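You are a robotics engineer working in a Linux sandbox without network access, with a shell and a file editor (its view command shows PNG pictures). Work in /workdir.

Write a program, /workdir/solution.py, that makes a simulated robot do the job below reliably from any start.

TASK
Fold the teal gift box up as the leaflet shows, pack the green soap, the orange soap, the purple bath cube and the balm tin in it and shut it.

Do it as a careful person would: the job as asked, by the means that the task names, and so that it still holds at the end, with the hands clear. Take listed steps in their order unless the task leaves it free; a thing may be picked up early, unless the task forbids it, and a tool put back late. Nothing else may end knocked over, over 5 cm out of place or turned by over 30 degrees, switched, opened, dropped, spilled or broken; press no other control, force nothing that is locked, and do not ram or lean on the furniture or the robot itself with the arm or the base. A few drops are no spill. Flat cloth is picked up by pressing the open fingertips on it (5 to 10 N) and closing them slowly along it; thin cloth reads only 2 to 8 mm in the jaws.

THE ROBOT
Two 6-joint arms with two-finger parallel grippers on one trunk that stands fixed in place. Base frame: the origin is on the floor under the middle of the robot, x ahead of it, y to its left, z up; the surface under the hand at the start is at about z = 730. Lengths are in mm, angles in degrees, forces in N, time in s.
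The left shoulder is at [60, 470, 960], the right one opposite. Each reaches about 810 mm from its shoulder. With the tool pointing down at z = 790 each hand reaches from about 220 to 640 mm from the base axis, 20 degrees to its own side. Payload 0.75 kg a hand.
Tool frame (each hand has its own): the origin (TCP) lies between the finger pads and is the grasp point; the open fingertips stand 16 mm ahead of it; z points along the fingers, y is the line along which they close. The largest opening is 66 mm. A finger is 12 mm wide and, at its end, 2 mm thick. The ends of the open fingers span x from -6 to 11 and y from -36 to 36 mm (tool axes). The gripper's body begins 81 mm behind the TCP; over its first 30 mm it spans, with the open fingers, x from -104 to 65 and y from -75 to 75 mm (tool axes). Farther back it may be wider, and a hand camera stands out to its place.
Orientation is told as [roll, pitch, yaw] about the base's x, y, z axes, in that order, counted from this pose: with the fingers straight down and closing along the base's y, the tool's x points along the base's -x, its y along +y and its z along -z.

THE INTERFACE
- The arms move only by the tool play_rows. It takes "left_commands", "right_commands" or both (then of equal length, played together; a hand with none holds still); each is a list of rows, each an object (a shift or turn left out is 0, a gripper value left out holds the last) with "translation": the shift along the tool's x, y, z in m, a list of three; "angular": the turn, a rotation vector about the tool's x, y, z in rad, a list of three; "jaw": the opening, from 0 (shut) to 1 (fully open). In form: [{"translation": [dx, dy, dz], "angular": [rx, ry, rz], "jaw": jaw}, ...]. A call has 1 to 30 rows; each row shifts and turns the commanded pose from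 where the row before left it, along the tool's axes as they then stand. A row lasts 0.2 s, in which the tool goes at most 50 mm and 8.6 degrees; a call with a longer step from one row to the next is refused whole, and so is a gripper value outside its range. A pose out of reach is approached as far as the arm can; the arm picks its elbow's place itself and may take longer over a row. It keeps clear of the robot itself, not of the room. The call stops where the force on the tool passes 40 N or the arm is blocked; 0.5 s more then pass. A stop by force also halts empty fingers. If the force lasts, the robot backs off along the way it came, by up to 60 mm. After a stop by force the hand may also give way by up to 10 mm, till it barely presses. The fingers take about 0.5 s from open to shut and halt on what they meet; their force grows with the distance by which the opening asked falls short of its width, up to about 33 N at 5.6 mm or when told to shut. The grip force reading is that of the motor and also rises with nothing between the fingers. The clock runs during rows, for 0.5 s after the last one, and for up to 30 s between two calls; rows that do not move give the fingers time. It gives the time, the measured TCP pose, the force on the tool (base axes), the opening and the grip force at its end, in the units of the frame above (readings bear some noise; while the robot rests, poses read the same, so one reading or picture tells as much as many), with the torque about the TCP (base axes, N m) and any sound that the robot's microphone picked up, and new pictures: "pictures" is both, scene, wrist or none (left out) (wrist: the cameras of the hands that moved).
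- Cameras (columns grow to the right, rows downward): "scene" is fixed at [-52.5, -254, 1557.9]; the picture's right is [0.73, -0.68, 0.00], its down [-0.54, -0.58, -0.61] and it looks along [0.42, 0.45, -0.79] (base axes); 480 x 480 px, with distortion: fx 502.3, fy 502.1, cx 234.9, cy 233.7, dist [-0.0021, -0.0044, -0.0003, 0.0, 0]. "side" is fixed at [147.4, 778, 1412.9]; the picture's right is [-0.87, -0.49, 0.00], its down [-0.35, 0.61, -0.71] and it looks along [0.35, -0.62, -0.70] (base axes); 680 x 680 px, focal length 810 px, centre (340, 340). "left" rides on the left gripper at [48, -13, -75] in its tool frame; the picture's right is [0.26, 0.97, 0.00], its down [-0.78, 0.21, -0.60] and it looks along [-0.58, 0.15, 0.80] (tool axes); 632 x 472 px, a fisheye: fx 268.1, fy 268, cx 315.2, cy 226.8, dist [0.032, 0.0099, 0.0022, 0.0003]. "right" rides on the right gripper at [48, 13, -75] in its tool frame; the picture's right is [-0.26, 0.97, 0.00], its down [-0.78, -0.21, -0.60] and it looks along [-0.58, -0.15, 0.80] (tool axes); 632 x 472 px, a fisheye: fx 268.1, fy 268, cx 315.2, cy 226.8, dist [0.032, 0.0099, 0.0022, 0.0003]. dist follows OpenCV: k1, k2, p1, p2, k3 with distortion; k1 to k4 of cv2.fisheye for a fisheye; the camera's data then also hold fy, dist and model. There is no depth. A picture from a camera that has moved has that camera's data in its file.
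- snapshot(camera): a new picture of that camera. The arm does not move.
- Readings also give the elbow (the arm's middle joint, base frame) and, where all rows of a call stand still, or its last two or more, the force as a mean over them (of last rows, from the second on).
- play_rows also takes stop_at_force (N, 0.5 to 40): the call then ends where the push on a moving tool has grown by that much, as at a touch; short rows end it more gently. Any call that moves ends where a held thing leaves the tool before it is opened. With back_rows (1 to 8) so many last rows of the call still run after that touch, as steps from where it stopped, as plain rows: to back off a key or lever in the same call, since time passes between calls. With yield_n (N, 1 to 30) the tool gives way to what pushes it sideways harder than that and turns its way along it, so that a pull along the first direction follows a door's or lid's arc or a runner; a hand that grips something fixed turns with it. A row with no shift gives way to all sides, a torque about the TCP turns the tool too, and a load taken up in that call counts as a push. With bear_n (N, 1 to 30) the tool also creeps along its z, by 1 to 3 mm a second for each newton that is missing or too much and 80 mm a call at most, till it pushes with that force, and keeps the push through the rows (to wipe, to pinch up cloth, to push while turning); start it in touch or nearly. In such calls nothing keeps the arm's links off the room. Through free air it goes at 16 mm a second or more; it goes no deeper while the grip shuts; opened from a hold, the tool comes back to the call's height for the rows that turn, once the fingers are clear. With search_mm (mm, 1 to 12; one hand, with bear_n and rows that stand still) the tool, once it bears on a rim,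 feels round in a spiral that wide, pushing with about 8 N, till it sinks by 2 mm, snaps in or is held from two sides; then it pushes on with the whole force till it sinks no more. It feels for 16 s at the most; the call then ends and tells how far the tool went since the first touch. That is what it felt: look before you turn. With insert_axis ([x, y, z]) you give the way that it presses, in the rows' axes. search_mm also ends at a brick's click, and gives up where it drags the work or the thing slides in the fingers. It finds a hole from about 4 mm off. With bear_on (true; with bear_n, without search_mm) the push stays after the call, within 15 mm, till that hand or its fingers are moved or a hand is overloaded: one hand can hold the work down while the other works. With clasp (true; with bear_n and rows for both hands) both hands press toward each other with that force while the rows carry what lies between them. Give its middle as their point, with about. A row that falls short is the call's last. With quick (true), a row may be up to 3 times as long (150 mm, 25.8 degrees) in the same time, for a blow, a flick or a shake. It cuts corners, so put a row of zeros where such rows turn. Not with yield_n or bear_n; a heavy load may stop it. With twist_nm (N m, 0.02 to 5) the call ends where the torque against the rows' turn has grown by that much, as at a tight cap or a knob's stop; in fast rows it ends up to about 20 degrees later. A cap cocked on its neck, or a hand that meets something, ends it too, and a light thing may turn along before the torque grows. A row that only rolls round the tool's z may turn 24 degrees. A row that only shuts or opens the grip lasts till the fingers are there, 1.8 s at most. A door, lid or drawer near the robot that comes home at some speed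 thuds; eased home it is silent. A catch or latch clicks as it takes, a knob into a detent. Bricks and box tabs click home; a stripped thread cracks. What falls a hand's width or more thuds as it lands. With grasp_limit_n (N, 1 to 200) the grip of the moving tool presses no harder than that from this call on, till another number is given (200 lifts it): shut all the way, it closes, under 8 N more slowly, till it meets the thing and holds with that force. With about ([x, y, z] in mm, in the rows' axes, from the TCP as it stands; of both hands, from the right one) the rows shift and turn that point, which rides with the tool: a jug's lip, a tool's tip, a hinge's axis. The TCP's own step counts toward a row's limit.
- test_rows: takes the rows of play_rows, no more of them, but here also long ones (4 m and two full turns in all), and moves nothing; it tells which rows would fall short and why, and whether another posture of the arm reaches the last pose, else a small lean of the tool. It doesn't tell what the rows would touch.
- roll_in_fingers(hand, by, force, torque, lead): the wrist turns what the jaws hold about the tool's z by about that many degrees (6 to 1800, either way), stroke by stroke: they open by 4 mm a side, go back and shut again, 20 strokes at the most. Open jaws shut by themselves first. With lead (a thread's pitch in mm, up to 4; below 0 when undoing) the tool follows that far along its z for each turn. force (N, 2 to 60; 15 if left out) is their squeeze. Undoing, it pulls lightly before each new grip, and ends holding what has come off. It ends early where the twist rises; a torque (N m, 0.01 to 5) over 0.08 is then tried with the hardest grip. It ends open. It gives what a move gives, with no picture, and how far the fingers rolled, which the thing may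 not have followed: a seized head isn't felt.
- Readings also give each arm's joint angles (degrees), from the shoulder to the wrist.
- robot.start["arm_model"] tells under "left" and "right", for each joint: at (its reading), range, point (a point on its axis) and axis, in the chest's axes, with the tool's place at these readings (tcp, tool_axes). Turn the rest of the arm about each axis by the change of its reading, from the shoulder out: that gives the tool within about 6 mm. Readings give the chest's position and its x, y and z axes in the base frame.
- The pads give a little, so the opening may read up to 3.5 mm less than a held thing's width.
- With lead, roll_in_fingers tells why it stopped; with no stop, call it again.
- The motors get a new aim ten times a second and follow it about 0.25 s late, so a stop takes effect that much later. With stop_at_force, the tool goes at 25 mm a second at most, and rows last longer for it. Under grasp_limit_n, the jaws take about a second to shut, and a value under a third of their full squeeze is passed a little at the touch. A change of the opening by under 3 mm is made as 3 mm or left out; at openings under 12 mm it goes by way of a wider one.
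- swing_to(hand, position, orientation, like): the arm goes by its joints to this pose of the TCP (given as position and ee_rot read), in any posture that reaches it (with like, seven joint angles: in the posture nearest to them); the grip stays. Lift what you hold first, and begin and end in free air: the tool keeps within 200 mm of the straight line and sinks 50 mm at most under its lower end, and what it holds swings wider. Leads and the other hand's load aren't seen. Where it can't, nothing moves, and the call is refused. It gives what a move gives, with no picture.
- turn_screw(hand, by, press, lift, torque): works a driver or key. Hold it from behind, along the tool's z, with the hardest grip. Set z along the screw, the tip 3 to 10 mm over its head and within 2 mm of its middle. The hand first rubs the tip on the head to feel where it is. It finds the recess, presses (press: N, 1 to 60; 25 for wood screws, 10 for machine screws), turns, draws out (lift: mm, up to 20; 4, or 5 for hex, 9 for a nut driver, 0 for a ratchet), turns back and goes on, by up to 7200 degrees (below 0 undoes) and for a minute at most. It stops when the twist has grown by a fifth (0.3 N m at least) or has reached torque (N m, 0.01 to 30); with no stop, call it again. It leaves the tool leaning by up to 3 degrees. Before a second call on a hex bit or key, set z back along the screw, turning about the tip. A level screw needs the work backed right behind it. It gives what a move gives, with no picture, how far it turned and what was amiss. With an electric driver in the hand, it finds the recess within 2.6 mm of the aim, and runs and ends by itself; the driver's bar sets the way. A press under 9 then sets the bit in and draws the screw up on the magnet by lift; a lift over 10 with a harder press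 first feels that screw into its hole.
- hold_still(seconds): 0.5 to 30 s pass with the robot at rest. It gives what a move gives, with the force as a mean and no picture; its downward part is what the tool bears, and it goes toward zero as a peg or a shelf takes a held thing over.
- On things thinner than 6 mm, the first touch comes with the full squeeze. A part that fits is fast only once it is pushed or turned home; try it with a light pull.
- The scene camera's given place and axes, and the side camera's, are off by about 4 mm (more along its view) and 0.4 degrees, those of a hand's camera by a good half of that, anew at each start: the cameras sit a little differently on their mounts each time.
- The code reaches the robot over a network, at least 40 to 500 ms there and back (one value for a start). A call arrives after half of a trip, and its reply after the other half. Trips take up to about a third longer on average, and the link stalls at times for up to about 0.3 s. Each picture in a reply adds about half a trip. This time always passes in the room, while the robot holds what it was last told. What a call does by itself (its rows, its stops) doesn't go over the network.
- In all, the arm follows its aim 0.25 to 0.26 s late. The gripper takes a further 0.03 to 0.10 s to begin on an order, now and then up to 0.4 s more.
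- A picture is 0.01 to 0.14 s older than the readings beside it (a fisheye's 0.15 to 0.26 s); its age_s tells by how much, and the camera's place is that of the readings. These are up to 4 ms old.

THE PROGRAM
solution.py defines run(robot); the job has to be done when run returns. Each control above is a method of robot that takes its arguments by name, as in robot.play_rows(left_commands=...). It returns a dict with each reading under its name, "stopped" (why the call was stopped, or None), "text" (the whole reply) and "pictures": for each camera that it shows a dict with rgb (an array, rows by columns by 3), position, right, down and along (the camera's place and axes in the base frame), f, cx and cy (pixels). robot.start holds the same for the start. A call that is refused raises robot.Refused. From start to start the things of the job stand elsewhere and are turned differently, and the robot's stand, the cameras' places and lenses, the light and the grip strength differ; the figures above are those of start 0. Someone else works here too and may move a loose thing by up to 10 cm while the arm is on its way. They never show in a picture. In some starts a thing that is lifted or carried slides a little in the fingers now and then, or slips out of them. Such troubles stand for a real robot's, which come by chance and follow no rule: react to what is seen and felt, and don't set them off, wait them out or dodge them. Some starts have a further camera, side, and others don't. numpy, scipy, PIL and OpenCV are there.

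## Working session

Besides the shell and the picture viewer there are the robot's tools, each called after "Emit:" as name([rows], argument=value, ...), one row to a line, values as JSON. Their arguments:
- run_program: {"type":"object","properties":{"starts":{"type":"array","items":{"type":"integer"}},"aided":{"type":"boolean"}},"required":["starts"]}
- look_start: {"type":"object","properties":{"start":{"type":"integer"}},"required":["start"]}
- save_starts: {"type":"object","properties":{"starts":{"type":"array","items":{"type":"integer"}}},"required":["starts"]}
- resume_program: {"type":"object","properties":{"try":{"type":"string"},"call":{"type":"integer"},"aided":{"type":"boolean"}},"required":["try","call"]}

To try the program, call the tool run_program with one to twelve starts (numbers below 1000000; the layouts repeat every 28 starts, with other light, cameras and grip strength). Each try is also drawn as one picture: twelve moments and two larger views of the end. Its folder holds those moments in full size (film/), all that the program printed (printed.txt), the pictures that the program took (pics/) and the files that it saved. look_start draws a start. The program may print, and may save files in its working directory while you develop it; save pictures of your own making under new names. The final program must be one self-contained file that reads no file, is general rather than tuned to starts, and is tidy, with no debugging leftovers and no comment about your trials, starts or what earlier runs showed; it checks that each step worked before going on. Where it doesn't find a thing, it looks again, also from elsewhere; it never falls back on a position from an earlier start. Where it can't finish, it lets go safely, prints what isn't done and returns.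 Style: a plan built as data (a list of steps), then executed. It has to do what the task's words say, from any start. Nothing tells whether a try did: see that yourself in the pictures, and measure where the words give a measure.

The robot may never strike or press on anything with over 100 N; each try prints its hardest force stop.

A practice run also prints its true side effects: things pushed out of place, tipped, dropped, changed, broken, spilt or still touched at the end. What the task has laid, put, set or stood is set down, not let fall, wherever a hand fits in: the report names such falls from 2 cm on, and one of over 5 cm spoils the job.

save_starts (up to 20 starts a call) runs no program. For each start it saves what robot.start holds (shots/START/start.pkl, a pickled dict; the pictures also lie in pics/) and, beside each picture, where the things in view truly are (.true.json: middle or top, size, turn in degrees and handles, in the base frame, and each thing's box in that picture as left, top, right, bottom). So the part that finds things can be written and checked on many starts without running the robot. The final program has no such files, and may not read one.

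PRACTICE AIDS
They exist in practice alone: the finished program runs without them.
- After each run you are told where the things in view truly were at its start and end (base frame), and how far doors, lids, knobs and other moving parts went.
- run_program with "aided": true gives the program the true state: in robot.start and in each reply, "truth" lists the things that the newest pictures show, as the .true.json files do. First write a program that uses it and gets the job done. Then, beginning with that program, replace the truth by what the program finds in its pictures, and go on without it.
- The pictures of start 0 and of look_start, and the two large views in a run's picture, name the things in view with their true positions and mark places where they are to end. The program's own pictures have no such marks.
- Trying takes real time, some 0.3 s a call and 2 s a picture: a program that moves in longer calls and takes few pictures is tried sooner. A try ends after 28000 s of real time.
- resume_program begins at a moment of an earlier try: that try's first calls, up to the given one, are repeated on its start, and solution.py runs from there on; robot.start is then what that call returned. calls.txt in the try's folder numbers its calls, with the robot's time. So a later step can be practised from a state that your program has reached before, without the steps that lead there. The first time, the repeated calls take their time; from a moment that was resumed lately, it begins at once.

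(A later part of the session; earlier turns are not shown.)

```bash
cd /workdir; cp -r src dev/src_053; cat src/g_handling.py src/z_plan.py
```

```text
PARKED = {LEFT: tool(330, 430, 930), RIGHT: tool(310, -290, 930)}
SIDES = ("right side", "left side")
LEANS = {(flip, pitch): 14 * abs(pitch) for flip in (0, 180) for pitch in (0, 13, -13, 20, -20)}

# Where the box's middle has to lie for each kind of work: the best place, the ranges of x and y,
# and points in the box's frame where a hand needs room on the table.
STATIONS = {
    "sides": ((422, 235), (400, 448), (170, 340), [(165, 0), (-165, 0)]),
    "ears": ((352, 210), (335, 402), (185, 280), [(-55, -185), (74, -185)]),
    "front": ((342, 198), (325, 358), (175, 218), [(-50, -165), (0, -165)]),
    "wings": ((425, 175), (400, 465), (110, 260), [(160, 186), (0, 292)]),
    "packing": ((340, 115), (324, 362), (100, 190), [(-70, -70)]),
    "shutting": ((342, 185), (325, 360), (168, 205), [(-70, -70)]),
}


def over(y, z, flip, pitch=0.0, roll=0.0, opening=0.0):
    """In a crease's frame: jaws that close across the crease, the inner finger's tip at y and z."""
    return shift(0, y, z) @ turn(X, roll) @ shift(y=opening / 2) @ turn(Y, pitch) @ turn(Z, flip) @ DOWN


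def park(rig, hand):
    if norm(rig.goal(hand)[:3, 3] - PARKED[hand][:3, 3]) > 30:
        rig.travel(hand, PARKED[hand], max(130, rig.world.height() + 50) if hand == LEFT else 130, jaw=OPEN)


def camera_over(point, height, yaw=0.0, lean=0.0):
    return shift(*point[:2], TABLE + height) @ turn(Z, yaw) @ tool(48, 0, 0, 0, 0, lean)


def hover(rig, hand, point, height, yaw=0.0, lean=0.0):
    """Takes the hand's camera to a height over a point, or as near to it as the arm can."""
    shoulder = rig.arms[hand].chain.shoulder[:2]
    for nearer in np.arange(0, 0.6, 0.04):
        pose = camera_over(point + nearer * (shoulder + (330, 0) - point), height, yaw, lean)
        if rig.reach(hand, [pose]):
            return rig.travel(hand, pose, height, jaw=OPEN)
    raise Failed(f"the {hand} camera can't be taken there")


def best_view(rig, height, used):
    """The left hand's pose at a height from which its camera would tell most about the box."""
    world, arm, options = rig.world, rig.arms[LEFT], []
    for x, y, yaw in product((-80, 0, 80), (-60, 20, 100, 180), (-90, 0, 90)):
        pose = camera_over(apply(world.box(), (x, y, 0)), height, yaw)
        for q in rig.reach(LEFT, [pose]):
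            count, spreads = world.foresee(LEFT, q, arm.mount, arm.sight)
            cost = spreads[ANGLES].clip(1.5).sum() + 200 / (count + 1) + 0.004 * np.abs(q - arm.aim).sum()
            options.append((cost + 10 * sum(np.abs(q - other).max() < 14 for other in used), pose))
    if not options:
        raise Failed("the left camera can't be taken over the box")
    return min(options, key=lambda option: option[0])[1]


def inspect(rig):
    """Measures the box from above, from as many places as its uncertain panels need.

    Where it isn't found, looks again from higher up and searches more widely.
    """
    world, used, misses, view = rig.world, [], 0, None
    while len(used) < 4 + misses and misses < 4:
        height = min(max(160, world.height() + 40) + 30 * misses, 260)
        rig.travel(LEFT, best_view(rig, height, used), height, jaw=OPEN)
        used.append(rig.arms[LEFT].aim)
        seen = rig.look(LEFT)
        view = seen or view
        if seen and set(world.unsure()) <= {"wall top"}:
            break
        if not view:
            world.loosen(*((8, 3), (25, 8), (35, 15), (35, 15))[misses])
            world.doubt(8, *(panel for panel in NAMES[1:] if world.spread(panel) > 2))
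            misses += 1
    if not view:
        raise Failed("the box isn't found")
    return view


def approach(rig, hand, pose, jaw, height=100.0):
    """Takes the hand to pose() and looks from there; a box that isn't as expected is searched for first."""
    rig.world.loosen(1.5, 0.5)
    rig.travel(hand, pose(), height, jaw)
    if not rig.look(hand) and hand == LEFT and not rig.arms[RIGHT].push.any():
        rig.world.loosen(6, 2)
        inspect(rig)
        rig.travel(hand, pose(), height, jaw)
        rig.look(hand)


def hold(rig, hand, place, press, above=42.0, height=100.0):
    """Holds the box down with the shut fingertips at a place in its frame."""
    world = rig.world
    approach(rig, hand, lambda: world.box() @ shift(z=above) @ place, OPEN, height)
    rig.stay(hand, jaw=0, hold=0, grasp_limit_n=200)
    rig.settle(hand, lambda: world.box() @ shift(z=8) @ place)
    rig.move(hand, world.box() @ place, step=4, push=-press * Z, hold=2)


def grip_card(rig, hand, force=200):
    rig.stay(hand, jaw=0, hold=0 if force > 30 else 3, grasp_limit_n=force)
    if rig.arms[hand].width > 5:
        raise Failed("the jaws didn't shut on the card")


def pinch(rig, panel, flip, pitch=0.0):
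    """Straddles a raised panel, scoops it upright and grips it; gives the grip's pose in the crease's frame."""
    world, length = rig.world, LENGTH[panel]

    def straddle():
        """The panel's free edge, the fingertips' height, and the inner fingertip's place and the opening."""
        _, out, top = polar(length, max(world.angle(panel), 12))
        low = max(3.0, top - 21 + 1.5 * (54 - length) / 2)
        foot = out * low / top
        opening = np.clip(abs(out - foot) + 14, 24, OPEN)
        return top, low, (out + foot - opening) / 2, opening

    def above():
        top, _, inner, opening = straddle()
        return world.crease(panel) @ over(inner, top + 25, flip, pitch, 0, opening)

    def around():
        _, low, inner, opening = straddle()
        return world.crease(panel) @ over(inner, low, flip, pitch, 0, opening)

    approach(rig, LEFT, above, straddle()[3], max(100, world.height() + 30))
    rig.move(LEFT, above(), jaw=straddle()[3], grasp_limit_n=200)
    rig.settle(LEFT, around, look=world.angle(panel) < 60)
    crease, angle, depth = world.crease(panel), max(world.angle(panel), 12), straddle()[0] - straddle()[1]
    poses, jaws = [], []
    for a in [angle] * 2 + list(steps(angle, 85, 6)) if angle < 80 else []:
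        _, out, top = polar(length, a)
        gap = depth * cos(a) / sin(a)
        poses.append(crease @ over(out - gap, top - depth, flip, pitch, 0, gap))
        jaws.append(max(0.0, gap - 3))
    grip = over(0, length - depth, flip, pitch)
    rig.follow(LEFT, poses + [crease @ grip] * 2, jaw=jaws + [0, 0])
    grip_card(rig, LEFT)
    return grip


def on_table(points, places):
    """Points of the box's frame as complex numbers, with the box at each of the places."""
    return (points[:, :2] @ (1, 1j)) * np.exp(1j * np.radians(places[..., 2:])) + (places[..., :2] @ (1, 1j))[..., None]


def crowding(rig, points, places):
    """By how many mm points of the box's frame come too near to other things, with the box at each of the places."""
    flat = on_table(points, places)
    cells = (np.stack([flat.real, flat.imag], -1) - GRID[0, 0]) / CELL
    room = sample(rig.clearance, cells[..., ::-1].clip(0, vec(*rig.clearance.shape[::-1]) - 1))
    room = np.where(points[:, 2] > 10, np.minimum(room, flat.real - 170), room)
    return np.maximum(0, 14 - room.min(-1))


def footprint(rig):
    return edge_points(placed_panels(np.eye(4), rig.world.x[ANGLES]))[::6]


def better_place(rig, station):
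    """Where the box should be moved for a kind of work, or None if it lies well enough."""
    best, xs, ys, needed = STATIONS[station]
    points = np.vstack([footprint(rig), [(x, y, 0) for x, y in needed]])
    places = np.array([(x, y, 0) for x in np.linspace(xs[0] + 12, xs[1] - 10, 4) for y in np.arange(ys[0] + 10, ys[1] - 5, 5)])
    crowded = crowding(rig, points, places)
    choice = (6 * crowded + norm(places[:, :2] - best)).argmin()
    now = rig.world.x[BOX]
    inside = xs[0] < now[0] < xs[1] and ys[0] < now[1] < ys[1] and abs(wrap(now[2])) < 6
    near = norm(now[:2] - places[choice, :2]) < 14 or not (station == "packing" or rig.troubled)
    return None if inside and near and crowding(rig, points, now[None])[0] < crowded[choice] + 9 else places[choice]


def strain(rig, points):
    """By how many mm points on the table, as complex numbers, lie beyond where the left hand works with ease."""
    distance = abs(points - rig.arms[LEFT].chain.shoulder[:2] @ (1, 1j))
    return np.maximum.reduce([distance - 565, 270 - distance, 262 - points.real]).clip(0)


def free_way(rig, goal, handle):
    """Poses that take the box to a place past the other things, with its point handle well within the arm's reach."""
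    start, middle = rig.world.x[BOX], 48j
    share, ways, detours = np.linspace(0, 1, 41), [], []
    first, last = (place[0] + 1j * place[1] + middle * np.exp(1j * np.radians(place[2])) for place in (start, goal))
    spin = wrap(goal[2] - start[2])
    for spin in [spin] + [spin - 360 * np.sign(spin)] * int(abs(spin) > 140):
        for timing in ((0, 1), (0.3, 1), (0, 0.7), (0.3, 0.7)):
            yaw = start[2] + np.interp(share, timing, (0, spin))
            for bow in (x + 1j * y for x in range(-120, 121, 20) for y in range(-120, 121, 30)):
                centre = first + (last - first) * share + bow * np.minimum(1, 1.3 * sin(180 * share))
                centre = centre - middle * np.exp(1j * np.radians(yaw))
                ways.append(np.stack([centre.real, centre.imag, yaw], 1))
                detours.append(abs(bow) + 10 * (timing != (0, 1)))
    ways = np.array(ways)
    crowded = crowding(rig, footprint(rig), ways[:, ::2])
    strained = strain(rig, on_table(handle[None], ways)).max((1, 2))
    way = ways[(crowded.max(1) + 2 * crowded.mean(1) + strained + 0.03 * np.array(detours)).argmin()]
    progress = np.r_[0, np.cumsum(norm(np.diff(way, axis=0) * (1, 1, 3)) + 1e-6)]
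    return [lying(*(np.interp(done, progress, part) for part in way.T)) for done in steps(0, progress[-1], 12)]


def carry(rig, goal):
    """Takes the box by a raised side and slides it toward a place."""
    world = rig.world
    side = SIDES[0] if world.angle(SIDES[0]) > 60 else max(SIDES, key=world.angle)
    crease, before = CREASE[INDEX[side]], world.angle(side)
    way = [world.box()] + free_way(rig, goal, crease[:3, 3])

    def merit(lean):
        poses = [way[0] @ crease @ over(40 * cos(before), 3, *lean)] + [pose @ crease @ over(0, 33, *lean) for pose in way]
        found = rig.reach(LEFT, poses)
        return len(found) - 0.01 * LEANS[lean] + 0.03 * min([*map(rig.arms[LEFT].chain.margin, found), 20])

    grip = crease @ pinch(rig, side, *max(LEANS, key=merit))
    way = [shift(z=1.5) @ pose @ grip for pose in free_way(rig, goal, crease[:3, 3])]
    rig.play(LEFT, rig.reach(LEFT, way, rig.arms[LEFT].aim), hold=1)
    world.put(rig.tip(LEFT) @ inverse(grip), 7, 3)
    world.attempt(side, max(before, 48), 8 if before < 70 else 2)
    rig.release(LEFT, OPEN if before < 70 else 26)
    rig.withdraw(LEFT, height=max(120, world.height() + 30))


def make_room(rig, station):
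    """Brings the box to where a kind of work can be done, unless it is there."""
    for _ in range(4):
        goal, rig.troubled = better_place(rig, station), False
        if goal is None:
            return
        carry(rig, goal)
        inspect(rig)
    raise Failed("the box doesn't stay where it is put")


def slide(rig, move):
    """Drags the flat blank along with the fingertips pressed on it."""
    world, place = rig.world, tool(0, 45, CARD / 2, -rig.world.x[2])
    hold(rig, LEFT, place, 9)
    rig.move(LEFT, shift(*move) @ rig.goal(LEFT), step=12, push=-9 * Z, hold=1)
    world.put(rig.tip(LEFT) @ inverse(place), 9, 3)
    rig.withdraw(LEFT)


def survey(rig):
    """Finds the blank, learns the left arm's errors from it and maps what else stands on the table."""
    world = rig.world
    for hand in HANDS:
        rig.travel(hand, PARKED[hand], 200, jaw=OPEN)
    views = rig.fixed_views()
    seen, place = find_blank(views)
    if seen < 0.6:
        hover(rig, LEFT, vec(400, 220), 270)
        seen, place = find_blank(views + [rig.view(LEFT)])
    if seen < 0.5:
        raise Failed("the blank isn't found")
    world.put(lying(*place), 0, 0)
    rig.places = {item: find_item(views, item)[1] for item in ITEMS}
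    for offset, height, yaw, lean in (((0, 40), 170, 0, 0), ((-20, 0), 120, 80, 15), ((20, 90), 120, -80, -15)):
        hover(rig, LEFT, apply(world.box(), (*offset, 0))[:2], height, yaw, lean)
        views.append(rig.look(LEFT) or inspect(rig))
    rig.clearance = map_clearance(views, world.box(), rig.places.values())


def acquaint_right(rig):
    """Learns the right arm's errors from a few looks at the box."""
    park(rig, LEFT)
    for place in (tool(0, -260, 170, 90, -10, -20), tool(-60, -250, 120, 45, -10, -25), tool(-40, -220, 100, 0, -15, -25)):
        rig.travel(RIGHT, rig.world.box() @ place, 150, jaw=OPEN)
        rig.look(RIGHT)
def at_least(angle, *panels):
    return lambda rig: all(rig.world.angle(panel) >= angle and panel not in rig.world.unsure() for panel in panels)


def build_plan():
    """The steps in their order: what each is, its stroke with arguments, its check, and how many strokes it may take."""
    ears, last_ear = ("right back ear", "right front ear", "left back ear"), ("left front ear",)
    return [
        ("find the blank", survey, (), lambda rig: rig.clearance is not None, 2),
        ("lift a side", lift_a_side, (), lambda rig: max(map(rig.world.angle, SIDES)) >= LIFTED, 12),
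        *((f"stand up the {side}", stand_up, (side, 86, "sides"), at_least(81, side), 12) for side in SIDES),
        ("turn in three ears", turn_ears, (ears, -55), at_least(76, *ears), 4),
        ("turn in the last ear", turn_ears, (last_ear, 74), at_least(76, *last_ear), 4),
        ("roll the front wall over and lock it", fold_front, (), lambda rig: rig.clicks and rig.world.angle("wall top") > 80, 18),
        *((f"stand up the {wing}", stand_up, (wing, 91, "wings"), at_least(86.5, wing), 14)
          for wing in ("right lid wing", "left lid wing")),
        ("stand up the lid flap", stand_up, ("lid flap", 55, "wings"), at_least(43, "lid flap"), 12),
        ("raise the back wall", raise_back, (), at_least(25, "back wall"), 3),
        *((f"pack the {item}", pack, (item,), lambda rig, item=item: item in rig.packed, 9) for item in SLOTS),
        ("shut the lid", shut_lid, (), at_least(84, "lid", "back wall"), 5),
    ]


def let_go(rig):
    """Opens any jaws that are down at the work and lifts them clear; a hand that holds the work down goes last."""
    for hand, arm in sorted(rig.arms.items(), key=lambda item: norm(item[1].push)):
        if rig.tip(hand)[2, 3] < TABLE + 150:
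            arm.relax()
            rig.stay(hand, jaw=min(OPEN, arm.width + 18), hold=2, grasp_limit_n=200)
            rig.withdraw(hand, 25, 160)


def carry_out(rig, name, stroke, arguments, done, tries):
    """Repeats a step's stroke until its check holds; tells whether it does."""
    for _ in range(tries):
        if done(rig):
            return True
        try:
            stroke(rig, *arguments)
        except (Failed, rig.robot.Refused) as trouble:
            print(f"{name}: {trouble}")
            rig.troubled = True
            let_go(rig)
            if rig.clearance is not None:
                rig.world.loosen(8, 3)
                park(rig, RIGHT)
                inspect(rig)
    return done(rig)


def execute(rig, plan):
    for number, step in enumerate(plan):
        try:
            finished = carry_out(rig, *step)
        except (Failed, rig.robot.Refused) as trouble:
            print(f"{step[0]}: {trouble}")
            finished = False
        if not finished:
            let_go(rig)
            print("Not done:", "; ".join(name for name, *_ in plan[number:]))
            return
    print("The box is folded, packed and shut.")


def run(robot):
    execute(Rig(robot), build_plan())
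```

```bash
cd /workdir; cat src/h_folding.py
```

```text
LIFTED = 17.0  # From this angle on a finger gets behind a panel.
FRONT, LID = ("front wall", "wall top", "inner wall"), ("back wall", "lid", "lid flap")
LID_PLACE, LID_SPAN = 63.0, 36.0  # Where a finger guides the lid: from the lid's middle line and from its end.


def spring_back(angle):
    """Where a crease comes to rest after it has been held at an angle."""
    return 0.59 * angle - 2


def lever_stance(rig, panel, overbend=None):
    """How the jaws take a panel for levering: its crease, the free edge, the inner tip's distance, the opening and the rolls."""
    world, length = rig.world, LENGTH[panel]
    crease, angle = world.crease(panel), world.angle(panel)
    if panel == "inner wall":
        crease, angle = world.box() @ CREASE[INDEX[panel]], angle + 1.1 * world.angle("wall top")
    _, out, top = polar(length, np.clip(angle, 0, 90))
    play = 4.5 if top < 2 else 6.0
    back = min(OPEN - out - play, 10 if top < 2 else 30)
    rolls = np.arange(15, 37.0 if angle > 35 else 47.0)
    reached = 90 + rolls + np.degrees(np.arcsin(back * cos(rolls) / length))
    roll = rolls[np.abs(reached - (overbend or 180)).argmin()]
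    return crease, top, back, back + out + play, np.clip(0.6 * top - 2.7, -1.5, 2.5), roll


def lever_poses(rig, panel, flip, pitch, overbend=None):
    crease, _, back, opening, _, roll = lever_stance(rig, panel, overbend)
    return [crease @ over(-back, CARD / 2, flip, pitch, r, opening) for r in np.linspace(0, roll, 5)]


def lever(rig, panel, overbend=None):
    """Raises a panel with one fingertip planted inside its crease and the other behind its free edge.

    The jaws roll over the planted tip. Given an angle to overbend to, they then shut on the panel.
    """
    world, length = rig.world, LENGTH[panel]
    leans = {lean: cost + 70 * rig.stances[panel, lean[0]] * (not overbend) for lean, cost in LEANS.items()}
    flip, pitch = rig.easiest(LEFT, leans, lambda lean: lever_poses(rig, panel, *lean, overbend))

    def hovering(height):
        crease, top, back, opening, tilt, _ = lever_stance(rig, panel, overbend)
        return crease @ over(-back, 6 if height is None else top + height, flip, pitch, tilt, opening)

    approach(rig, LEFT, lambda: hovering(25), lever_stance(rig, panel)[3])
    rig.move(LEFT, hovering(25), jaw=lever_stance(rig, panel)[3], grasp_limit_n=200)
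    rig.settle(LEFT, lambda: hovering(None), 2, look=True)
    crease, top, back, opening, tilt, roll = lever_stance(rig, panel, overbend)
    flat, low, inner = top < 2, top < 15, 1 if flip else -1
    if flat:
        tilt += (0, -1, 1)[rig.stances[panel, flip] % 3]
        rig.stances[panel, flip] += 1

    def planted(width, r, z=CARD / 2):
        return crease @ over(-back, z + 2 * sin(max(r, 0)), flip, pitch, r, width)

    finger = 0 if flat else inner * opening / 2
    rig.move(LEFT, planted(opening, tilt), step=2, jaw=opening, push=-2 * Z, finger=finger)
    rig.stay(LEFT, hold=1, push=-(14 if low else 11) * Z, finger=finger)
    if low:
        snug = np.sqrt(length ** 2 - top ** 2) + back - 4
        rig.stay(LEFT, jaw=snug, hold=0, grasp_limit_n=14 if flat else 7, push=-14 * Z, finger=finger)
    rolls = np.r_[tilt, steps(tilt, 22, 1.8), steps(22, roll, 4)] if low else np.r_[tilt, steps(tilt, roll, 4)]
    firm = 19 if top < 5 else 14 if low else 11
    presses = np.interp(rolls, (0, 8, 20, 34), (min(firm, 14), firm, firm, 11))
    contact = max(top - opening * sin(tilt), 1) + back * sin(rolls)
    gaps = np.maximum(np.sqrt((length ** 2 - contact ** 2).clip(0)) + back * cos(rolls), back / cos(roll) + 5)
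    world.loosen(7, 2.5)
    world.expect(panel, max(world.angle(panel), 8) + 6, 14)
    rig.follow(LEFT, list(map(planted, gaps, rolls)), jaw=gaps - (12 if low else 3),
               push=-np.outer(presses, Z), finger=inner * gaps[-1] / 2, grasp_limit_n=8)
    width = gaps[-1]
    if overbend and contact[-1] > 0.72 * length:
        wedge = 90 - roll - np.degrees(np.arcsin(back * cos(roll) / length))
        widths = steps(width, back * sin(wedge) / sin(wedge + roll) + CARD, 4)
        width = widths[-1]
        world.expect(panel, spring_back(180 - wedge) - 4, 10)
        rig.follow(LEFT, [planted(w, roll) for w in widths], jaw=np.r_[widths[:-1], 0],
                   push=-10 * Z, finger=inner * width / 2, grasp_limit_n=20, hold=2)
        rig.wait(5)
    widths = steps(width, OPEN, 14)
    easing = [planted(w, roll - 10 * (k + 1) / len(widths), 6) for k, w in enumerate(widths)]
    rig.follow(LEFT, [planted(width, roll, 2), planted(width, roll, 4)] + easing, jaw=[None, None, *widths], grasp_limit_n=200)
    rig.release(LEFT, OPEN)
    rig.move(LEFT, crease @ over(-back - 5, length + 20, flip, pitch, roll / 2, OPEN))


def bend(rig, panel, angle):
    """Pinches a raised panel and holds it overbent for a while."""
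    world = rig.world
    flip, pitch = rig.easiest(LEFT, LEANS, lambda lean: [
        world.crease(panel) @ pose for pose in [over(30, 5, *lean)] +
        [turn(X, a) @ over(0, 32, *lean) for a in np.linspace(0, angle - 90, 6)]])
    before = world.angle(panel)
    grip, crease = pinch(rig, panel, flip, pitch), world.crease(panel)
    world.loosen(7, 2.5)
    world.attempt(panel, max(before, spring_back(angle)), 10)
    rig.follow(LEFT, [crease @ turn(X, a) @ grip for a in steps(0, angle - 90, 5)], push=-2 * Z, hold=1)
    rig.wait(5)
    rig.follow(LEFT, [crease @ turn(X, a) @ grip for a in steps(angle - 90, 2, 8)])
    rig.release(LEFT, 24 if angle > 130 else OPEN)
    rig.withdraw(LEFT)


def lift_a_side(rig):
    """Levers up a side, so that the blank can be taken by it; if none is well placed, slides the blank first."""
    now = rig.world.x[BOX]
    moves = vec(*product(range(-100, 101, 20), range(-100, 101, 20), [0]))
    bother = sum(crowding(rig, footprint(rig), now + share * moves) for share in (0.5, 1)) / 4
    costs = []
    for side in SIDES:
        points = apply(CREASE[INDEX[side]], [(0, LENGTH[side], 0), (0, -150, 0)])
        costs.append(strain(rig, on_table(points, now + moves)).max(1) + 0.5 * crowding(rig, points[:1], now + moves) + bother
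                     + 0.05 * norm(moves) + 6 * moves.any(1) - 0.3 * rig.world.angle(side))
    side, choice = np.unravel_index(np.argmin(costs), np.shape(costs))
    if moves[choice].any():
        slide(rig, moves[choice])
    else:
        lever(rig, SIDES[side])
    inspect(rig)


def stand_up(rig, panel, rest, station):
    """One stroke toward leaving a panel standing at about the angle rest."""
    make_room(rig, station)
    angle, needed = rig.world.angle(panel), (rest + 2) / 0.59
    if angle < LIFTED:
        lever(rig, panel)
    elif angle < 68:
        bend(rig, panel, min(needed, 147))
    else:
        lever(rig, panel, needed + 4)
    inspect(rig)


def turn_ear(rig, ear):
    """Pinches an ear from above and swings it in, well past square."""
    world, side, hinge = rig.world, PANELS[ear][0], CREASE[INDEX[ear]]
    right, back = np.sign(hinge[:2, 3])

    def at(angle, depth=20.0, level=True):
        grip = frame([right * back * Y, -back * Z, -right * X], (right * (143.5 - depth), back * 90.2, 0))
        pose, foot = world.panels()[INDEX[side]] @ turn(hinge[:3, 0], angle, hinge[:3, 3]) @ grip, world.crease(side)
        tilted = turn(foot[:3, 0], 84 - world.angle(side), foot[:3, 3]) @ pose
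        return tilted if level else frame(tilted[:3, :3].T, pose[:3, 3])

    approach(rig, LEFT, lambda: at(world.angle(ear), -25, False), 26)
    start = world.angle(ear)
    rig.move(LEFT, at(start, -5, False))
    rig.settle(LEFT, lambda: at(start, level=False))
    grip_card(rig, LEFT)
    world.attempt(ear, 84, 12)
    world.doubt(3, side)
    world.loosen(2.5, 1.5)
    rig.follow(LEFT, [at(a) for a in steps(start, 152, 7)], hold=1)
    rig.wait(5)
    rig.follow(LEFT, [at(a) for a in steps(152, 88, 8)])
    rig.release(LEFT, 22)
    rig.move(LEFT, at(88, -30))


def turn_ears(rig, ears, x):
    """Swings ears in while the right hand holds the blank down by its inner wall, at x."""
    world = rig.world
    make_room(rig, "ears")
    if world.looks[RIGHT] < 3:
        acquaint_right(rig)
    places = {lean: tool(x, -161, CARD / 2, 0, -9 * (lean > 25), -lean) for lean in range(21, 52, 5)}
    lean = rig.easiest(RIGHT, {lean: 4 * abs(lean - 31) for lean in places},
                       lambda lean: [shift(z=z) @ world.box() @ places[lean] for z in (42, 0)])
    hold(rig, RIGHT, places[lean], 13, height=70)
    for ear in ears:
        if world.angle(ear) < 76:
            turn_ear(rig, ear)
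    inspect(rig)
    rig.withdraw(RIGHT, height=70)


def at_front(rig, u, z, roll, lean=4.0, opening=0.0):
    """The right hand at the front wall, rolled toward its shoulder; its outer fingertip is u inside the crease, z over it."""
    return rig.world.box() @ tool(-25, u - 59.6, z, 0, lean, -roll) @ shift(y=opening / 2)


def hold_base(rig):
    hold(rig, LEFT, tool(0, 25, CARD / 2, 90, 0, 26), 11, above=75, height=120)


def start_front(rig):
    """Lifts the front wall part way by the inner wall, while the left hand holds the base."""
    world = rig.world

    def at(angle, out=33.0):
        slope = 55 + 0.12 * angle
        _, y, z = polar(53.9, angle) + polar(4.9, angle + 3) + polar(out, slope)
        return at_front(rig, -y, z, 90 - slope, 2)

    hold_base(rig)
    start = world.angle("front wall")
    approach(rig, RIGHT, lambda: at(start, 90), 64)
    rig.move(RIGHT, at(start, 55))
    rig.settle(RIGHT, lambda: at(start))
    grip_card(rig, RIGHT)
    world.expect("front wall", 18, 9)
    world.expect("wall top", 3, 2)
    world.expect("inner wall", max(world.angle("inner wall"), 22), 9)
    world.loosen(4, 1.5)
    rig.follow(RIGHT, [at(a) for a in steps(start, 55, 7)], push=3 * Z, hold=1)
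    rig.wait(4)
    rig.follow(RIGHT, [at(a) for a in steps(55, 30, 8)])
    rig.release(RIGHT, 30)
    rig.move(RIGHT, at(30, 80), jaw=OPEN)
    rig.withdraw(LEFT, height=130)
    park(rig, RIGHT)


def curl(rig):
    """Overbends the inner wall toward the base, so that it stays about square to the front wall."""
    world = rig.world

    def at(slope, flip, least, depth=22.0):
        wall = np.interp(slope, (105, 135), (world.angle("front wall"), 2))
        _, y, z = polar(53.9, wall) + polar(4.9, wall + 8) + polar(53 - depth, slope)
        return world.crease("front wall") @ over(y, z, flip, 0, max(slope, least) - 90)

    def slope():
        return sum(map(world.angle, FRONT))

    stance = rig.easiest(LEFT, {(flip, least): 12 * least for flip in (0, 180) for least in (70, 76, 82, 88)}, lambda stance: [
        at(slope(), *stance, -20), *(at(a, *stance) for a in np.linspace(slope(), 145, 5))])
    approach(rig, LEFT, lambda: at(slope(), *stance, -20), 48, 120)
    rig.settle(LEFT, lambda: at(slope(), *stance))
    grip_card(rig, LEFT)
    there, back = steps(slope(), 145, 5), steps(145, 110, 6)
    world.attempt("inner wall", 72, 12)
    world.doubt(6, "front wall")
    world.loosen(6, 2.5)
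    rig.follow(LEFT, [at(a, *stance) for a in there], push=-Z, hold=1)
    rig.wait(5)
    rig.follow(LEFT, [at(a, *stance) for a in back])
    rig.release(LEFT, 22)
    rig.follow(LEFT, line(rig.goal(LEFT), at(110, *stance, -25)))
    rig.withdraw(LEFT, height=140)


def roll_over(rig):
    """The right hand pushes the front wall up, reaches over it and draws the inner wall down against it."""
    world, inward, wide, upright = rig.world, rig.world.box()[:3, 1], 50.0, 77.0

    def upper(u, z, opening=0.0):
        roll = np.interp(z, (8, 24), (32, 44))
        return at_front(rig, u - opening * cos(roll), z - opening * sin(roll), roll, 4, opening)

    def ridge(angle):
        return -58 * cos(angle), 58 * sin(angle)

    def outside(z, angle):
        return -z * cos(angle) / sin(angle) - CARD / 2

    def drawing(slope):
        """The outer finger rests on the front wall and the upper one on the inner wall, which is at this slope."""
        angle, out = np.interp(slope, (-60, -10), (86, upright)), np.interp(slope, (-70, -30, 0, 30), (31, 32, 35, 42))
        roll, lean = np.interp(slope, (-70, -30, 0), (20, 34, 44)), np.interp(slope, (-70, 0), (-20, 4))
        u, z = ridge(angle) + (polar(out, slope) + polar(2, slope + 90))[1:]
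        low = 25.0
        for _ in range(4):
            opening = (u - outside(low, angle)) / cos(roll)
            low = z - opening * sin(roll)
        return at_front(rig, outside(low, angle), low, roll, lean, opening), opening

    hold_base(rig)
    approach(rig, RIGHT, lambda: upper(-110, 70), OPEN, 110)
    rig.stay(RIGHT, jaw=0, hold=0, grasp_limit_n=200)
    start = min(world.angle("front wall"), upright - 10)
    u, low = ridge(start)[0], max(ridge(start)[1] - 12, 8)
    rig.move(RIGHT, upper(u - 40, low + 20))
    rig.settle(RIGHT, lambda: upper(u - 22, low))
    for panel, angle, spread in zip(FRONT, (60, 15, 85), (25, 12, 20)):
        world.expect(panel, angle, spread)
    world.doubt(4, *SIDES)
    angles = steps(start, upright - 5, 4)
    widths = [np.clip(1.6 * (a - 38), 0, wide) * (a > 45.5) for a in angles]
    rig.move(RIGHT, upper(u - 4, low), step=6)
    rig.follow(RIGHT, [upper(ridge(a)[0] - 1, max(low, ridge(a)[1] - 10), w) for a, w in zip(angles, widths)],
               jaw=widths, push=inward)
    crossing = vec((-19, 52, 58), (-19, 60, 64), (-17, 65, 66), (-11, 70, 66), (-2, 74, 66), (7, 77, 64), (13, 78, 60), (18, 79, 54))
    rig.follow(RIGHT, [upper(*point) for point in crossing], jaw=crossing[:, 2], hold=1)
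    for slopes in np.array_split(steps(35, -68, 5), 4):
        poses, widths = zip(*map(drawing, slopes))
        rig.follow(RIGHT, poses, jaw=widths, push=-2 * Z, hold=1)
        rig.check_place(RIGHT, 11)
    rig.stay(RIGHT, jaw=0, hold=2)
    rig.withdraw(LEFT)
    if not 3 < rig.arms[RIGHT].width < 10:
        raise Failed("the inner wall wasn't caught")
    pull = np.clip(world.x[1] - 150, 0, 70)
    while pull > 0 and crowding(rig, vec(*[(x, -60 - pull, 0) for x in range(-90, 91, 30)]), world.x[None, BOX])[0] > 8:
        pull -= 5
    rig.move(RIGHT, shift(*-pull * inward) @ rig.goal(RIGHT), step=8, push=-2 * Z, hold=1)
    world.put(shift(*-pull * inward) @ world.box(), 5, 2)
    rig.move(RIGHT, clamp(rig, -20), swing=3, push=-3 * Z, hold=2)


def clamp(rig, lean, z=24.0, opening=6.0):
    """The right hand astride the rolled wall, as upright as its reach allows."""
    def at(roll):
        return at_front(rig, 2.25 - opening / 2, z, roll, lean, opening)

    return at(rig.easiest(RIGHT, {roll: 12 * roll for roll in range(3, 25, 3)}, lambda roll: [at(roll)]))


def clamp_again(rig):
    """Takes the rolled wall between the right fingers from above."""
    approach(rig, RIGHT, lambda: shift(*10 * rig.world.box()[:3, 1]) @ clamp(rig, -20, 85, 50), 50)
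    rig.settle(RIGHT, lambda: shift(*14 * rig.world.box()[:3, 1]) @ clamp(rig, -20, 24, 50))
    rig.move(RIGHT, clamp(rig, -20), step=5, jaw=0, hold=3)


def press_tabs(rig):
    """With the inner wall held in lightly, one left fingertip presses the wall's top until the tabs click home."""
    world, clicks = rig.world, rig.clicks
    for panel, angle in zip(FRONT, (90, 55, 125)):
        world.expect(panel, angle, 2)
    for panel in NAMES[1:5]:
        world.expect(panel, 89, 1)
    rig.stay(RIGHT, jaw=12, hold=1)
    rig.move(RIGHT, turn(world.box()[:3, 1], -11, rig.goal(RIGHT)[:3, 3]) @ rig.goal(RIGHT), swing=3)
    rig.stay(RIGHT, jaw=0, hold=4, grasp_limit_n=5, push=-Z)
    place = tool(72, -56, 54, 90, 8, 18) @ shift(y=-34)
    world.loosen(4, 2)
    approach(rig, LEFT, lambda: world.box() @ shift(10, 30, 40) @ place, OPEN, 150)
    rig.settle(LEFT, lambda: world.box() @ shift(z=12) @ place, 2)
    for force in (8, 14, 20, 25, 28):
        rig.move(LEFT, world.box() @ place, push=-force * Z, finger=34, hold=4)
        if rig.clicks > clicks:
            break
    rig.release(RIGHT, 24)
    rig.move(LEFT, shift(z=5) @ rig.tip(LEFT), step=3)
    rig.move(LEFT, shift(0, 40, 50) @ rig.goal(LEFT))
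    rig.withdraw(RIGHT)
    world.loosen(5, 2)
    for panel, angle, spread in zip(FRONT, (75, 35, 100), (20, 12, 15)):
        world.expect(panel, *((90, 0.5) if rig.clicks else (angle, spread)))
    park(rig, RIGHT)


def fold_front(rig):
    """One stroke toward a front wall that is up, rolled over and locked."""
    wall, top, inner = map(rig.world.angle, FRONT)
    if wall + top + inner < LIFTED + 1:
        park(rig, RIGHT)
        lever(rig, "inner wall")
    elif wall > 75:
        clamp_again(rig)
        press_tabs(rig)
    else:
        make_room(rig, "front")
        if wall < 13:
            start_front(rig)
        elif top + inner < 62:
            curl(rig)
        else:
            rig.clicks = 0
            roll_over(rig)
            press_tabs(rig)
    inspect(rig)


def hold_front(rig):
    """The right hand holds the box down by the top of its front wall, with its camera turned out of the left hand's way."""
    def place(yaw, lean):
        pose = tool(0, 0, 0, yaw, lean, -46)
        corners = apply(pose, list(product((-4.8, 4.8), (-2.7, 2.7), [0])))
        return shift(*vec(-75, -57, 54) - corners[corners[:, 2].argmin()] * (0, 1, 1)) @ pose

    options = {(yaw, lean): cost + 10 * lean for yaw, cost in ((167, 0), (205, 0), (90, 60), (230, 60)) for lean in (3, 10, 17)}
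    choice = rig.easiest(RIGHT, options, lambda option: [
        rig.world.box() @ shift(*way) @ place(*option) for way in ((0, 0, 42), (0, 0, 0), (0, -36, 38))])
    hold(rig, RIGHT, place(*choice), 10)


def raise_back(rig):
    """Swings the back wall and the lid upright by a wing; they stay about half way up."""
    world = rig.world

    def at(angle, out=0.0):
        return world.box() @ turn(X, angle, 59.6 * Y) @ tool(87.3, 183, 30, 90, 0, 42 + angle / 9) @ shift(z=-out)

    make_room(rig, "packing")
    park(rig, LEFT)
    hold_front(rig)
    start = world.angle("back wall")
    approach(rig, LEFT, lambda: at(start, 50), 40, 110 + 2 * start)
    rig.settle(LEFT, lambda: at(start, 22))
    rig.move(LEFT, at(start), step=8, hold=1)
    grip_card(rig, LEFT, 12)
    world.attempt("back wall", 36, 14)
    world.doubt(2, "lid", "right lid wing")
    world.loosen(3, 1.5)
    rig.follow(LEFT, [at(a) for a in steps(start, 89, 5)], hold=1)
    rig.wait(4)
    rig.follow(LEFT, [at(a) for a in steps(89, 48, 6)])
    rig.release(LEFT, 26)
    rig.move(LEFT, at(48, 55))
    rig.withdraw(RIGHT)
    inspect(rig)


def astride(rig, lid, roll, opening):
    """The rear fingertip on the lid, LID_SPAN from its end; the jaws rolled forward from the lid's plane."""
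    point = vec(LID_PLACE, 59.6, 53.9) + polar(LENGTH["lid"] - LID_SPAN, 90 + lid) + polar(CARD / 2, lid)
    return rig.world.box() @ shift(*point) @ turn(X, lid + roll - 90) @ shift(y=-opening / 2) @ DOWN


def tuck_flap(rig):
    """Pushes the lid over from behind, folds its flap under between the fingers and leads that in behind the front wall."""
    world = rig.world

    def behind(back, lid, off=0.0):
        """The shut tips on the lid's back."""
        slope = back + lid
        point = (vec(LID_PLACE, 59.6, 0) + polar(53.9, back) + polar(np.interp(slope, (50, 80, 140), (105, 90, 77)), slope)
                 + polar(np.interp(slope, (40, 90, 140), (14, 3, 1)) + off, slope - 90))
        return world.box() @ tool(*point, 0, 0, np.interp(slope, (90, 140), (50, 44)))

    def folding(flap):
        """Roll and opening that put the front fingertip on the flap at this angle."""
        _, along, under = LID_SPAN * Y + CARD / 2 * Z + polar(27, flap) + polar(CARD / 2, flap - 90)
        return np.degrees(np.arctan2(under, along)), np.hypot(along, under)

    park(rig, RIGHT)
    make_room(rig, "shutting")
    park(rig, LEFT)
    hold_front(rig)
    back, lid = min(world.angle("back wall"), 90), min(world.angle("lid"), 50)
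    rig.travel(LEFT, shift(*35 * world.box()[:3, 1]) @ behind(back, lid, 14), world.height() + 60, jaw=0)
    rig.move(LEFT, behind(back, lid), step=10)
    for panel, angle, spread in zip(LID, (55, 45, 45), (15, 18, 15)):
        world.expect(panel, angle, spread)
    world.loosen(4, 2)
    rig.follow(LEFT, [behind(a, lid) for a in steps(back, 90, 5)] + [behind(90, a) for a in steps(lid, 50, 5)], hold=1)
    widths = [14, 28, 42, 58]
    rig.follow(LEFT, [astride(rig, 50, -4, w) for w in widths], jaw=widths, hold=1)
    rolls, widths = zip((2, 58), (8, 58), (14, 58), *map(folding, steps(37, 115, 7)))
    rig.follow(LEFT, [astride(rig, 50, r, w) for r, w in zip(rolls, widths)], jaw=widths, hold=1)
    roll, width = rolls[-1], widths[-1]
    rig.follow(LEFT, [astride(rig, a, roll, width) for a in steps(50, 73, 3)], hold=1)
    rig.check_place(LEFT, 11)
    rig.withdraw(RIGHT, 50)
    rig.follow(LEFT, [astride(rig, 73, r, width + 12) for r in steps(roll, -4, 6)], jaw=width + 12, hold=1)
    park(rig, RIGHT)
    rig.follow(LEFT, [astride(rig, a, -4, width + 12) for a in steps(73, 90, 3)], push=-3 * Z, hold=2)


def press_lid(rig):
    """Presses home a lid whose flap is in."""
    start = rig.world.angle("lid")
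    rig.travel(LEFT, astride(rig, start - 15, -4, 0), 130, jaw=0)
    rig.follow(LEFT, [astride(rig, a, -4, 0) for a in steps(start - 15, 90, 3)], push=-6 * Z, hold=3)


def shut_lid(rig):
    """One stroke toward a shut lid; whether the box's inside still shows tells where to look for the lid."""
    world = rig.world
    if world.angle("back wall") > 80 and world.angle("lid") > 72:
        press_lid(rig)
    else:
        tuck_flap(rig)
    rig.withdraw(LEFT, height=215)
    rig.wait(4)
    hover(rig, LEFT, apply(world.box(), (0, -50, 0))[:2], 215)
    view = rig.view(LEFT)
    inside = apply(world.box(), np.stack(np.meshgrid(np.arange(-60, 61, 2), np.arange(-40, 41, 2), [0]), -1)[:, :, 0])
    bare = (from_above(view, view[0].card, TABLE + 40, inside[..., :2]) < 0).astype(np.uint8)
    covered = not cv2.erode(bare, np.ones((8, 8), np.uint8), borderValue=0).any()
    for panel, *guess in zip(LID, *((88, 85, 88), (2, 7, 3)) if covered else ((52, 48, 42), (10, 10, 12))):
        world.expect(panel, *guess)
    world.loosen(8, 3)
    inspect(rig)
```

```bash
cd /workdir; cat src/i_packing.py; cat dev/tr.py
```

```text
# Where each item goes in the box, in the order of packing. One that the hand which takes it can't bring there
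# is set down in the last slot, which both hands reach, and is moved on from there.
SLOTS = {"balm tin": (31, 32), "purple bath cube": (-31, 32), "orange soap": (31, -19), "green soap": (-31, -19)}
HANDOVER = SLOTS["green soap"]


def rim(item):
    """Points round an item's top face and their outward normals, as complex numbers."""
    length, width = ITEMS[item]
    if item == "balm tin":
        normals = np.exp(2j * np.pi * np.arange(24) / 24)
        return normals * width / 2, normals
    shares = np.linspace(-0.8, 0.8, 6)
    points = np.r_[length / 2 + 0.5j * width * shares, length / 2 * shares + 0.5j * width]
    normals = np.repeat([1, 1j], 6)
    return np.r_[points, -points], np.r_[normals, -normals]


def fit_item(views, item, near, floor, reach=30):
    """Place and turn of an item near a point, from its colour and the edges of its top, and how well it fits."""
    half, (points, normals) = reach + 45, rim(item)
    grid = near + np.stack(np.meshgrid(*[np.arange(-half, half + 1.0)] * 2), -1)
    colours, slopes = [], []
    for view in views:
        colours.append(cv2.GaussianBlur(from_above(view, likeness(view[0], item), floor + ITEM_HEIGHT * 0.6, grid), (0, 0), 2))
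        rgb = np.dstack([from_above(view, np.log(view[0].rgb[..., k] + 20), floor + ITEM_HEIGHT, grid) for k in range(3)])
        rgb = cv2.GaussianBlur(rgb, (0, 0), 1.0)
        slopes.append(np.dstack([cv2.Sobel(rgb, -1, 1, 0), cv2.Sobel(rgb, -1, 0, 1)]) / 8)
    colour, moves, best = np.mean(colours, 0), np.arange(-reach, reach + 1), (-1.0, None)

    def shifted(image, point):
        return image[np.ix_(half + round(point.imag) + moves, half + round(point.real) + moves)]

    for yaw in range(0, 1 if item == "balm tin" else 180, 3):
        score = 0
        for point, normal in zip(points * np.exp(1j * np.radians(yaw)), normals * np.exp(1j * np.radians(yaw))):
            score = score + shifted(colour, 0.65 * point) - shifted(colour, point + 7 * normal)
            for slope in slopes:
                part = shifted(slope, point)
                score = score + np.tanh(norm(part[..., :3] * normal.real + part[..., 3:] * normal.imag) / 0.12) / len(slopes)
        if score.max() / len(points) > best[0]:
            row, column = np.unravel_index(score.argmax(), score.shape)
            best = (score.max() / len(points), vec(near[0] + moves[column], near[1] + moves[row], yaw))
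    return best


def item_grip(turned, lean, behind):
    """In an item's frame, on its underside: jaws that lean about their closing line, away from where they grip."""
    along = -np.copysign(behind, lean) - 8 * sin(lean)
    return turn(Z, turned) @ shift(along, 0, 2 + 4.8 * sin(abs(lean))) @ turn(Y, lean) @ DOWN


def resting(place, floor):
    return shift(*place[:2], TABLE + floor) @ turn(Z, place[2])


def in_box(rig, place):
    return (np.abs(apply(inverse(rig.world.box()), (*place[:2], 0))[:2]) < (88, 56)).all()


def awkwardness(rig, hand, pose, opening):
    """The cost of coming down to a pose from above; infinite where the hand would meet the box or the table's things."""
    points = apply(pose, hand_points(opening))
    gap = rig.world.gap(points)
    if gap < 2.5 or points[:len(BULK), 2].min() < TABLE + 34:
        return np.inf
    return 25 * max(0, 8 - gap) + rig.effort(hand, [shift(z=66) @ pose, shift(z=-8) @ pose], 3.5)


def slot(rig, point):
    return rig.world.box() @ shift(*point, CARD / 2)


def stopover(rig):
    """A free place on the table between the hands."""
    points = GRID[::3, ::3].reshape(-1, 2)
    room = rig.clearance[::3, ::3].ravel()
    before = apply(inverse(rig.world.box()), np.c_[points, np.zeros(len(points))])[:, 1] + 60
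    cost = norm(points - (360, 0)) + 10 * (30 - room).clip(0) + 10 * (45 + before).clip(0) + 10 * (270 - points[:, 0]).clip(0)
    return resting((*points[cost.argmin()], 0), 0)


def plan_transfer(rig, item, place):
    """The hand, its grip on an item at a place, the width that it holds, and where it sets the item down with what grip."""
    length, width = ITEMS[item]
    boxed, best, least = in_box(rig, place), None, np.inf
    targets = [(slot(rig, SLOTS[item]), 0, HANDS)]
    if not boxed:
        targets += [(slot(rig, HANDOVER), 220, [RIGHT]), (stopover(rig), 700, [RIGHT])]
    for target, detour, hands in targets:
        for lean, hand, side, turned in product(np.arange(0.5, 38, 3), hands, (1, -1), range(0, 360, 30 if item == "balm tin" else 90)):
            held, behind = (length, 0) if turned % 180 else (width, (length - width) / 2)
            cost = detour + 6 * lean + 10 * (held - width)
            if cost < least:
                grip = item_grip(turned, side * lean, behind)
                cost += awkwardness(rig, hand, resting(place, CARD if boxed else BOARD) @ grip, held + 14)
            if cost < least:
                setting = item_grip(-90 * side, side * lean, behind)
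                cost += awkwardness(rig, hand, target @ setting, held + 11)
            if cost < least:
                best, least = (hand, grip, held, target, setting), cost
    return best


def spot_item(rig, view, item, near=None, reach=30):
    """How well an item's shape fits in a hand's view, and its place; the fit is 0 where not even its colour shows."""
    clear, point = find_item([view], item, near)
    fit, place = fit_item([view], item, point, TABLE + (CARD if in_box(rig, point) else BOARD), reach)
    return fit * (clear > 0.06), place


def locate(rig, item):
    """Finds an item, from the fixed cameras and from the right hand; one that is seen but doesn't lie flat is a last resort."""
    views, tried, best = rig.fixed_views(), [], (0.0, None)
    spots = [rig.places[item], np.median(list(rig.places.values()), 0), vec(330, 40), vec(330, -240), vec(460, -200), vec(460, 0)]
    while spots and best[0] < 0.75:
        clear, point = find_item(views, item)
        tried.append(point if clear > 0.1 and all(norm(point - other) > 40 for other in tried) else spots.pop(0))
        hover(rig, RIGHT, tried[-1] - (55, 0), 170)
        views.append(rig.view(RIGHT))
        best = max(best, spot_item(rig, views[-1], item), key=lambda found: found[0])
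    if best[0] < 0.66:
        raise Failed(f"the {item} isn't found")
    rig.places[item] = best[1][:2]
    return best[1]


def take(rig, hand, item, place, grip, held):
    """Looks at an item from close by, feels for what it lies on and grips it."""
    floor = CARD if in_box(rig, place) else BOARD
    rig.travel(hand, resting(place, 66) @ grip, 100 if hand == RIGHT else rig.world.height() + 50, jaw=OPEN)
    fit, found = spot_item(rig, rig.view(hand), item, place[:2], 14)
    if fit < 0.6 or norm(found[:2] - place[:2]) > 25:
        raise Failed(f"the {item} isn't where it was")
    period = {"balm tin": 1, "purple bath cube": 90}.get(item, 180)
    found[2] = place[2] + (found[2] - place[2] + period / 2) % period - period / 2
    rig.move(hand, resting(found, 56) @ grip, jaw=held + 14 if fit > 0.85 or floor == CARD else OPEN, grasp_limit_n=200)
    rig.settle(hand, lambda: resting(found, floor + 22) @ grip)
    rig.move(hand, resting(found, 0 if floor == BOARD else floor) @ grip, step=4, hold=2)
    felt = (rig.tip(hand) - resting(found, -2) @ grip)[2, 3]
    if felt > 16:
        raise Failed(f"a finger has landed on the {item}")
    if floor == BOARD and felt > 5:
        rig.move(hand, resting(found, BOARD) @ grip, hold=1)
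    rig.stay(hand, jaw=0, hold=5, grasp_limit_n=12)
    if not 12 < rig.arms[hand].width < 56:
        raise Failed(f"the {item} isn't in the jaws")


def set_down(rig, hand, item, target, grip):
    """Carries a held item to a place, sees how it sits in the jaws, lowers it until it rests and lets go."""
    arm = rig.arms[hand]
    rig.travel(hand, shift(z=66) @ target @ grip, 72)
    if arm.width < 12:
        raise Failed(f"the {item} has slipped out")
    held = rig.tip(hand) @ inverse(grip)
    fit, found = fit_item([rig.view(hand)], item, held[:2, 3], held[2, 3], 14)
    along = np.cross(grip[:3, 1], Z)
    slid = apply(inverse(held), (*found[:2], held[2, 3])) @ along * (fit > 0.75)
    for share in (1.0, 0.7, 0.4, 0.0):
        pose = target @ shift(*-share * slid * along) @ grip
        if np.isfinite(awkwardness(rig, hand, pose, arm.width + 11)):
            break
    rig.settle(hand, lambda: shift(z=24) @ pose, 3)
    rig.move(hand, shift(z=-1) @ pose, step=4, hold=2)
    rig.release(hand, min(OPEN, arm.width + 12))
    rig.move(hand, shift(z=66) @ pose, step=15)
    rig.release(hand, OPEN)


def pack(rig, item):
    """Takes an item, sets it down in the box or on its way there, and looks where it lies."""
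    place, rig.handed_over = rig.handed_over, None
    if place is None:
        park(rig, LEFT)
        place = locate(rig, item)
    transfer = plan_transfer(rig, item, place)
    if in_box(rig, place) and (not transfer or rig.stances[item] >= 4):
        rig.packed.add(item)
        return
    if not transfer:
        raise Failed(f"neither arm can take the {item} to the box")
    hand, grip, held, target, setting = transfer
    rig.stances[item] += 1
    park(rig, RIGHT if hand == LEFT else LEFT)
    take(rig, hand, item, place, grip, held)
    origin = rig.goal(hand) @ inverse(grip)
    try:
        set_down(rig, hand, item, target, setting)
    except Failed:
        if 12 < rig.arms[hand].width < 56 and rig.arms[hand].grip > 4:
            set_down(rig, hand, item, origin, grip)
        raise
    rig.world.loosen(3, 1)
    fit, found = spot_item(rig, rig.look(hand) or rig.view(hand), item, target[:2, 3], 14)
    if fit > 0.6 and norm(slot(rig, SLOTS[item])[:2, 3] - found[:2]) < 16:
        rig.packed.add(item)
    elif fit > 0.6:
        rig.handed_over = found
"""tr.py RUN_START [first last] : whole lines in a range, else a digest"""
import sys,glob,re,warnings; warnings.simplefilter("ignore")
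def lines(key):
    r,s=key.split('_'); return open(glob.glob(f'/workdir/runs/{r}*_start{s}/trace.txt')[0]).read().splitlines()
def squeeze(l,last):
    out=[]
    for w in l.split():
        m=re.match(r'([a-z]+)=(-?\d+)(?:/(-?\d+))?(?:~(\d+))?$',w)
        if m:
            k=m[1]; v=int(m[2]); t=int(m[3]) if m[3] else v; sp=int(m[4] or 0)
            if abs(v-last.get(k,0))<4 and abs(v-t)<5 and sp<5: continue
            last[k]=v
        out.append(w)
    l=' '.join(out); l=re.sub(r'stopped in row (\d+) \(\w+ hand\): the (held thing left|force on the tool passed its limit at \d+).*',r'r\1 \2',l)
    l=re.sub(r'\[ +','[',l); l=re.sub(r'(stand_up|fold_front|lift_a_side|pack|turn_ears)>(?=\w)','',l); l=l.replace('approach>travel','app').replace('>travel','>tr')
    return re.sub(r'(settle|tr|app|release|withdraw|inspect|approach|grip_card):\d+',r'\1',l)
if __name__=='__main__':
    last={}; rng=list(map(int,sys.argv[2:4]))
    for l in lines(sys.argv[1]):
        n=int(l.split()[0])
        if rng:
            if '##' in l or 'look' in l or rng[0]<=n<=rng[1]: s=squeeze(l,last)
            if rng[0]<=n<=rng[1]: print(re.sub(r' t\d+','',s,count=1))
        elif re.search('##|FAILED|LOST|MISS|TILT|force on',l):
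            s=squeeze(l,last); s=re.sub(r'## (roll the front wall over and lock it|stand up the|turn in|pack the)',lambda m:'## front' if 'roll' in m[0] else '##',s); print(re.sub(r' moved\[.*?\]','',re.sub(r' t\d+','',s,count=1)))
```

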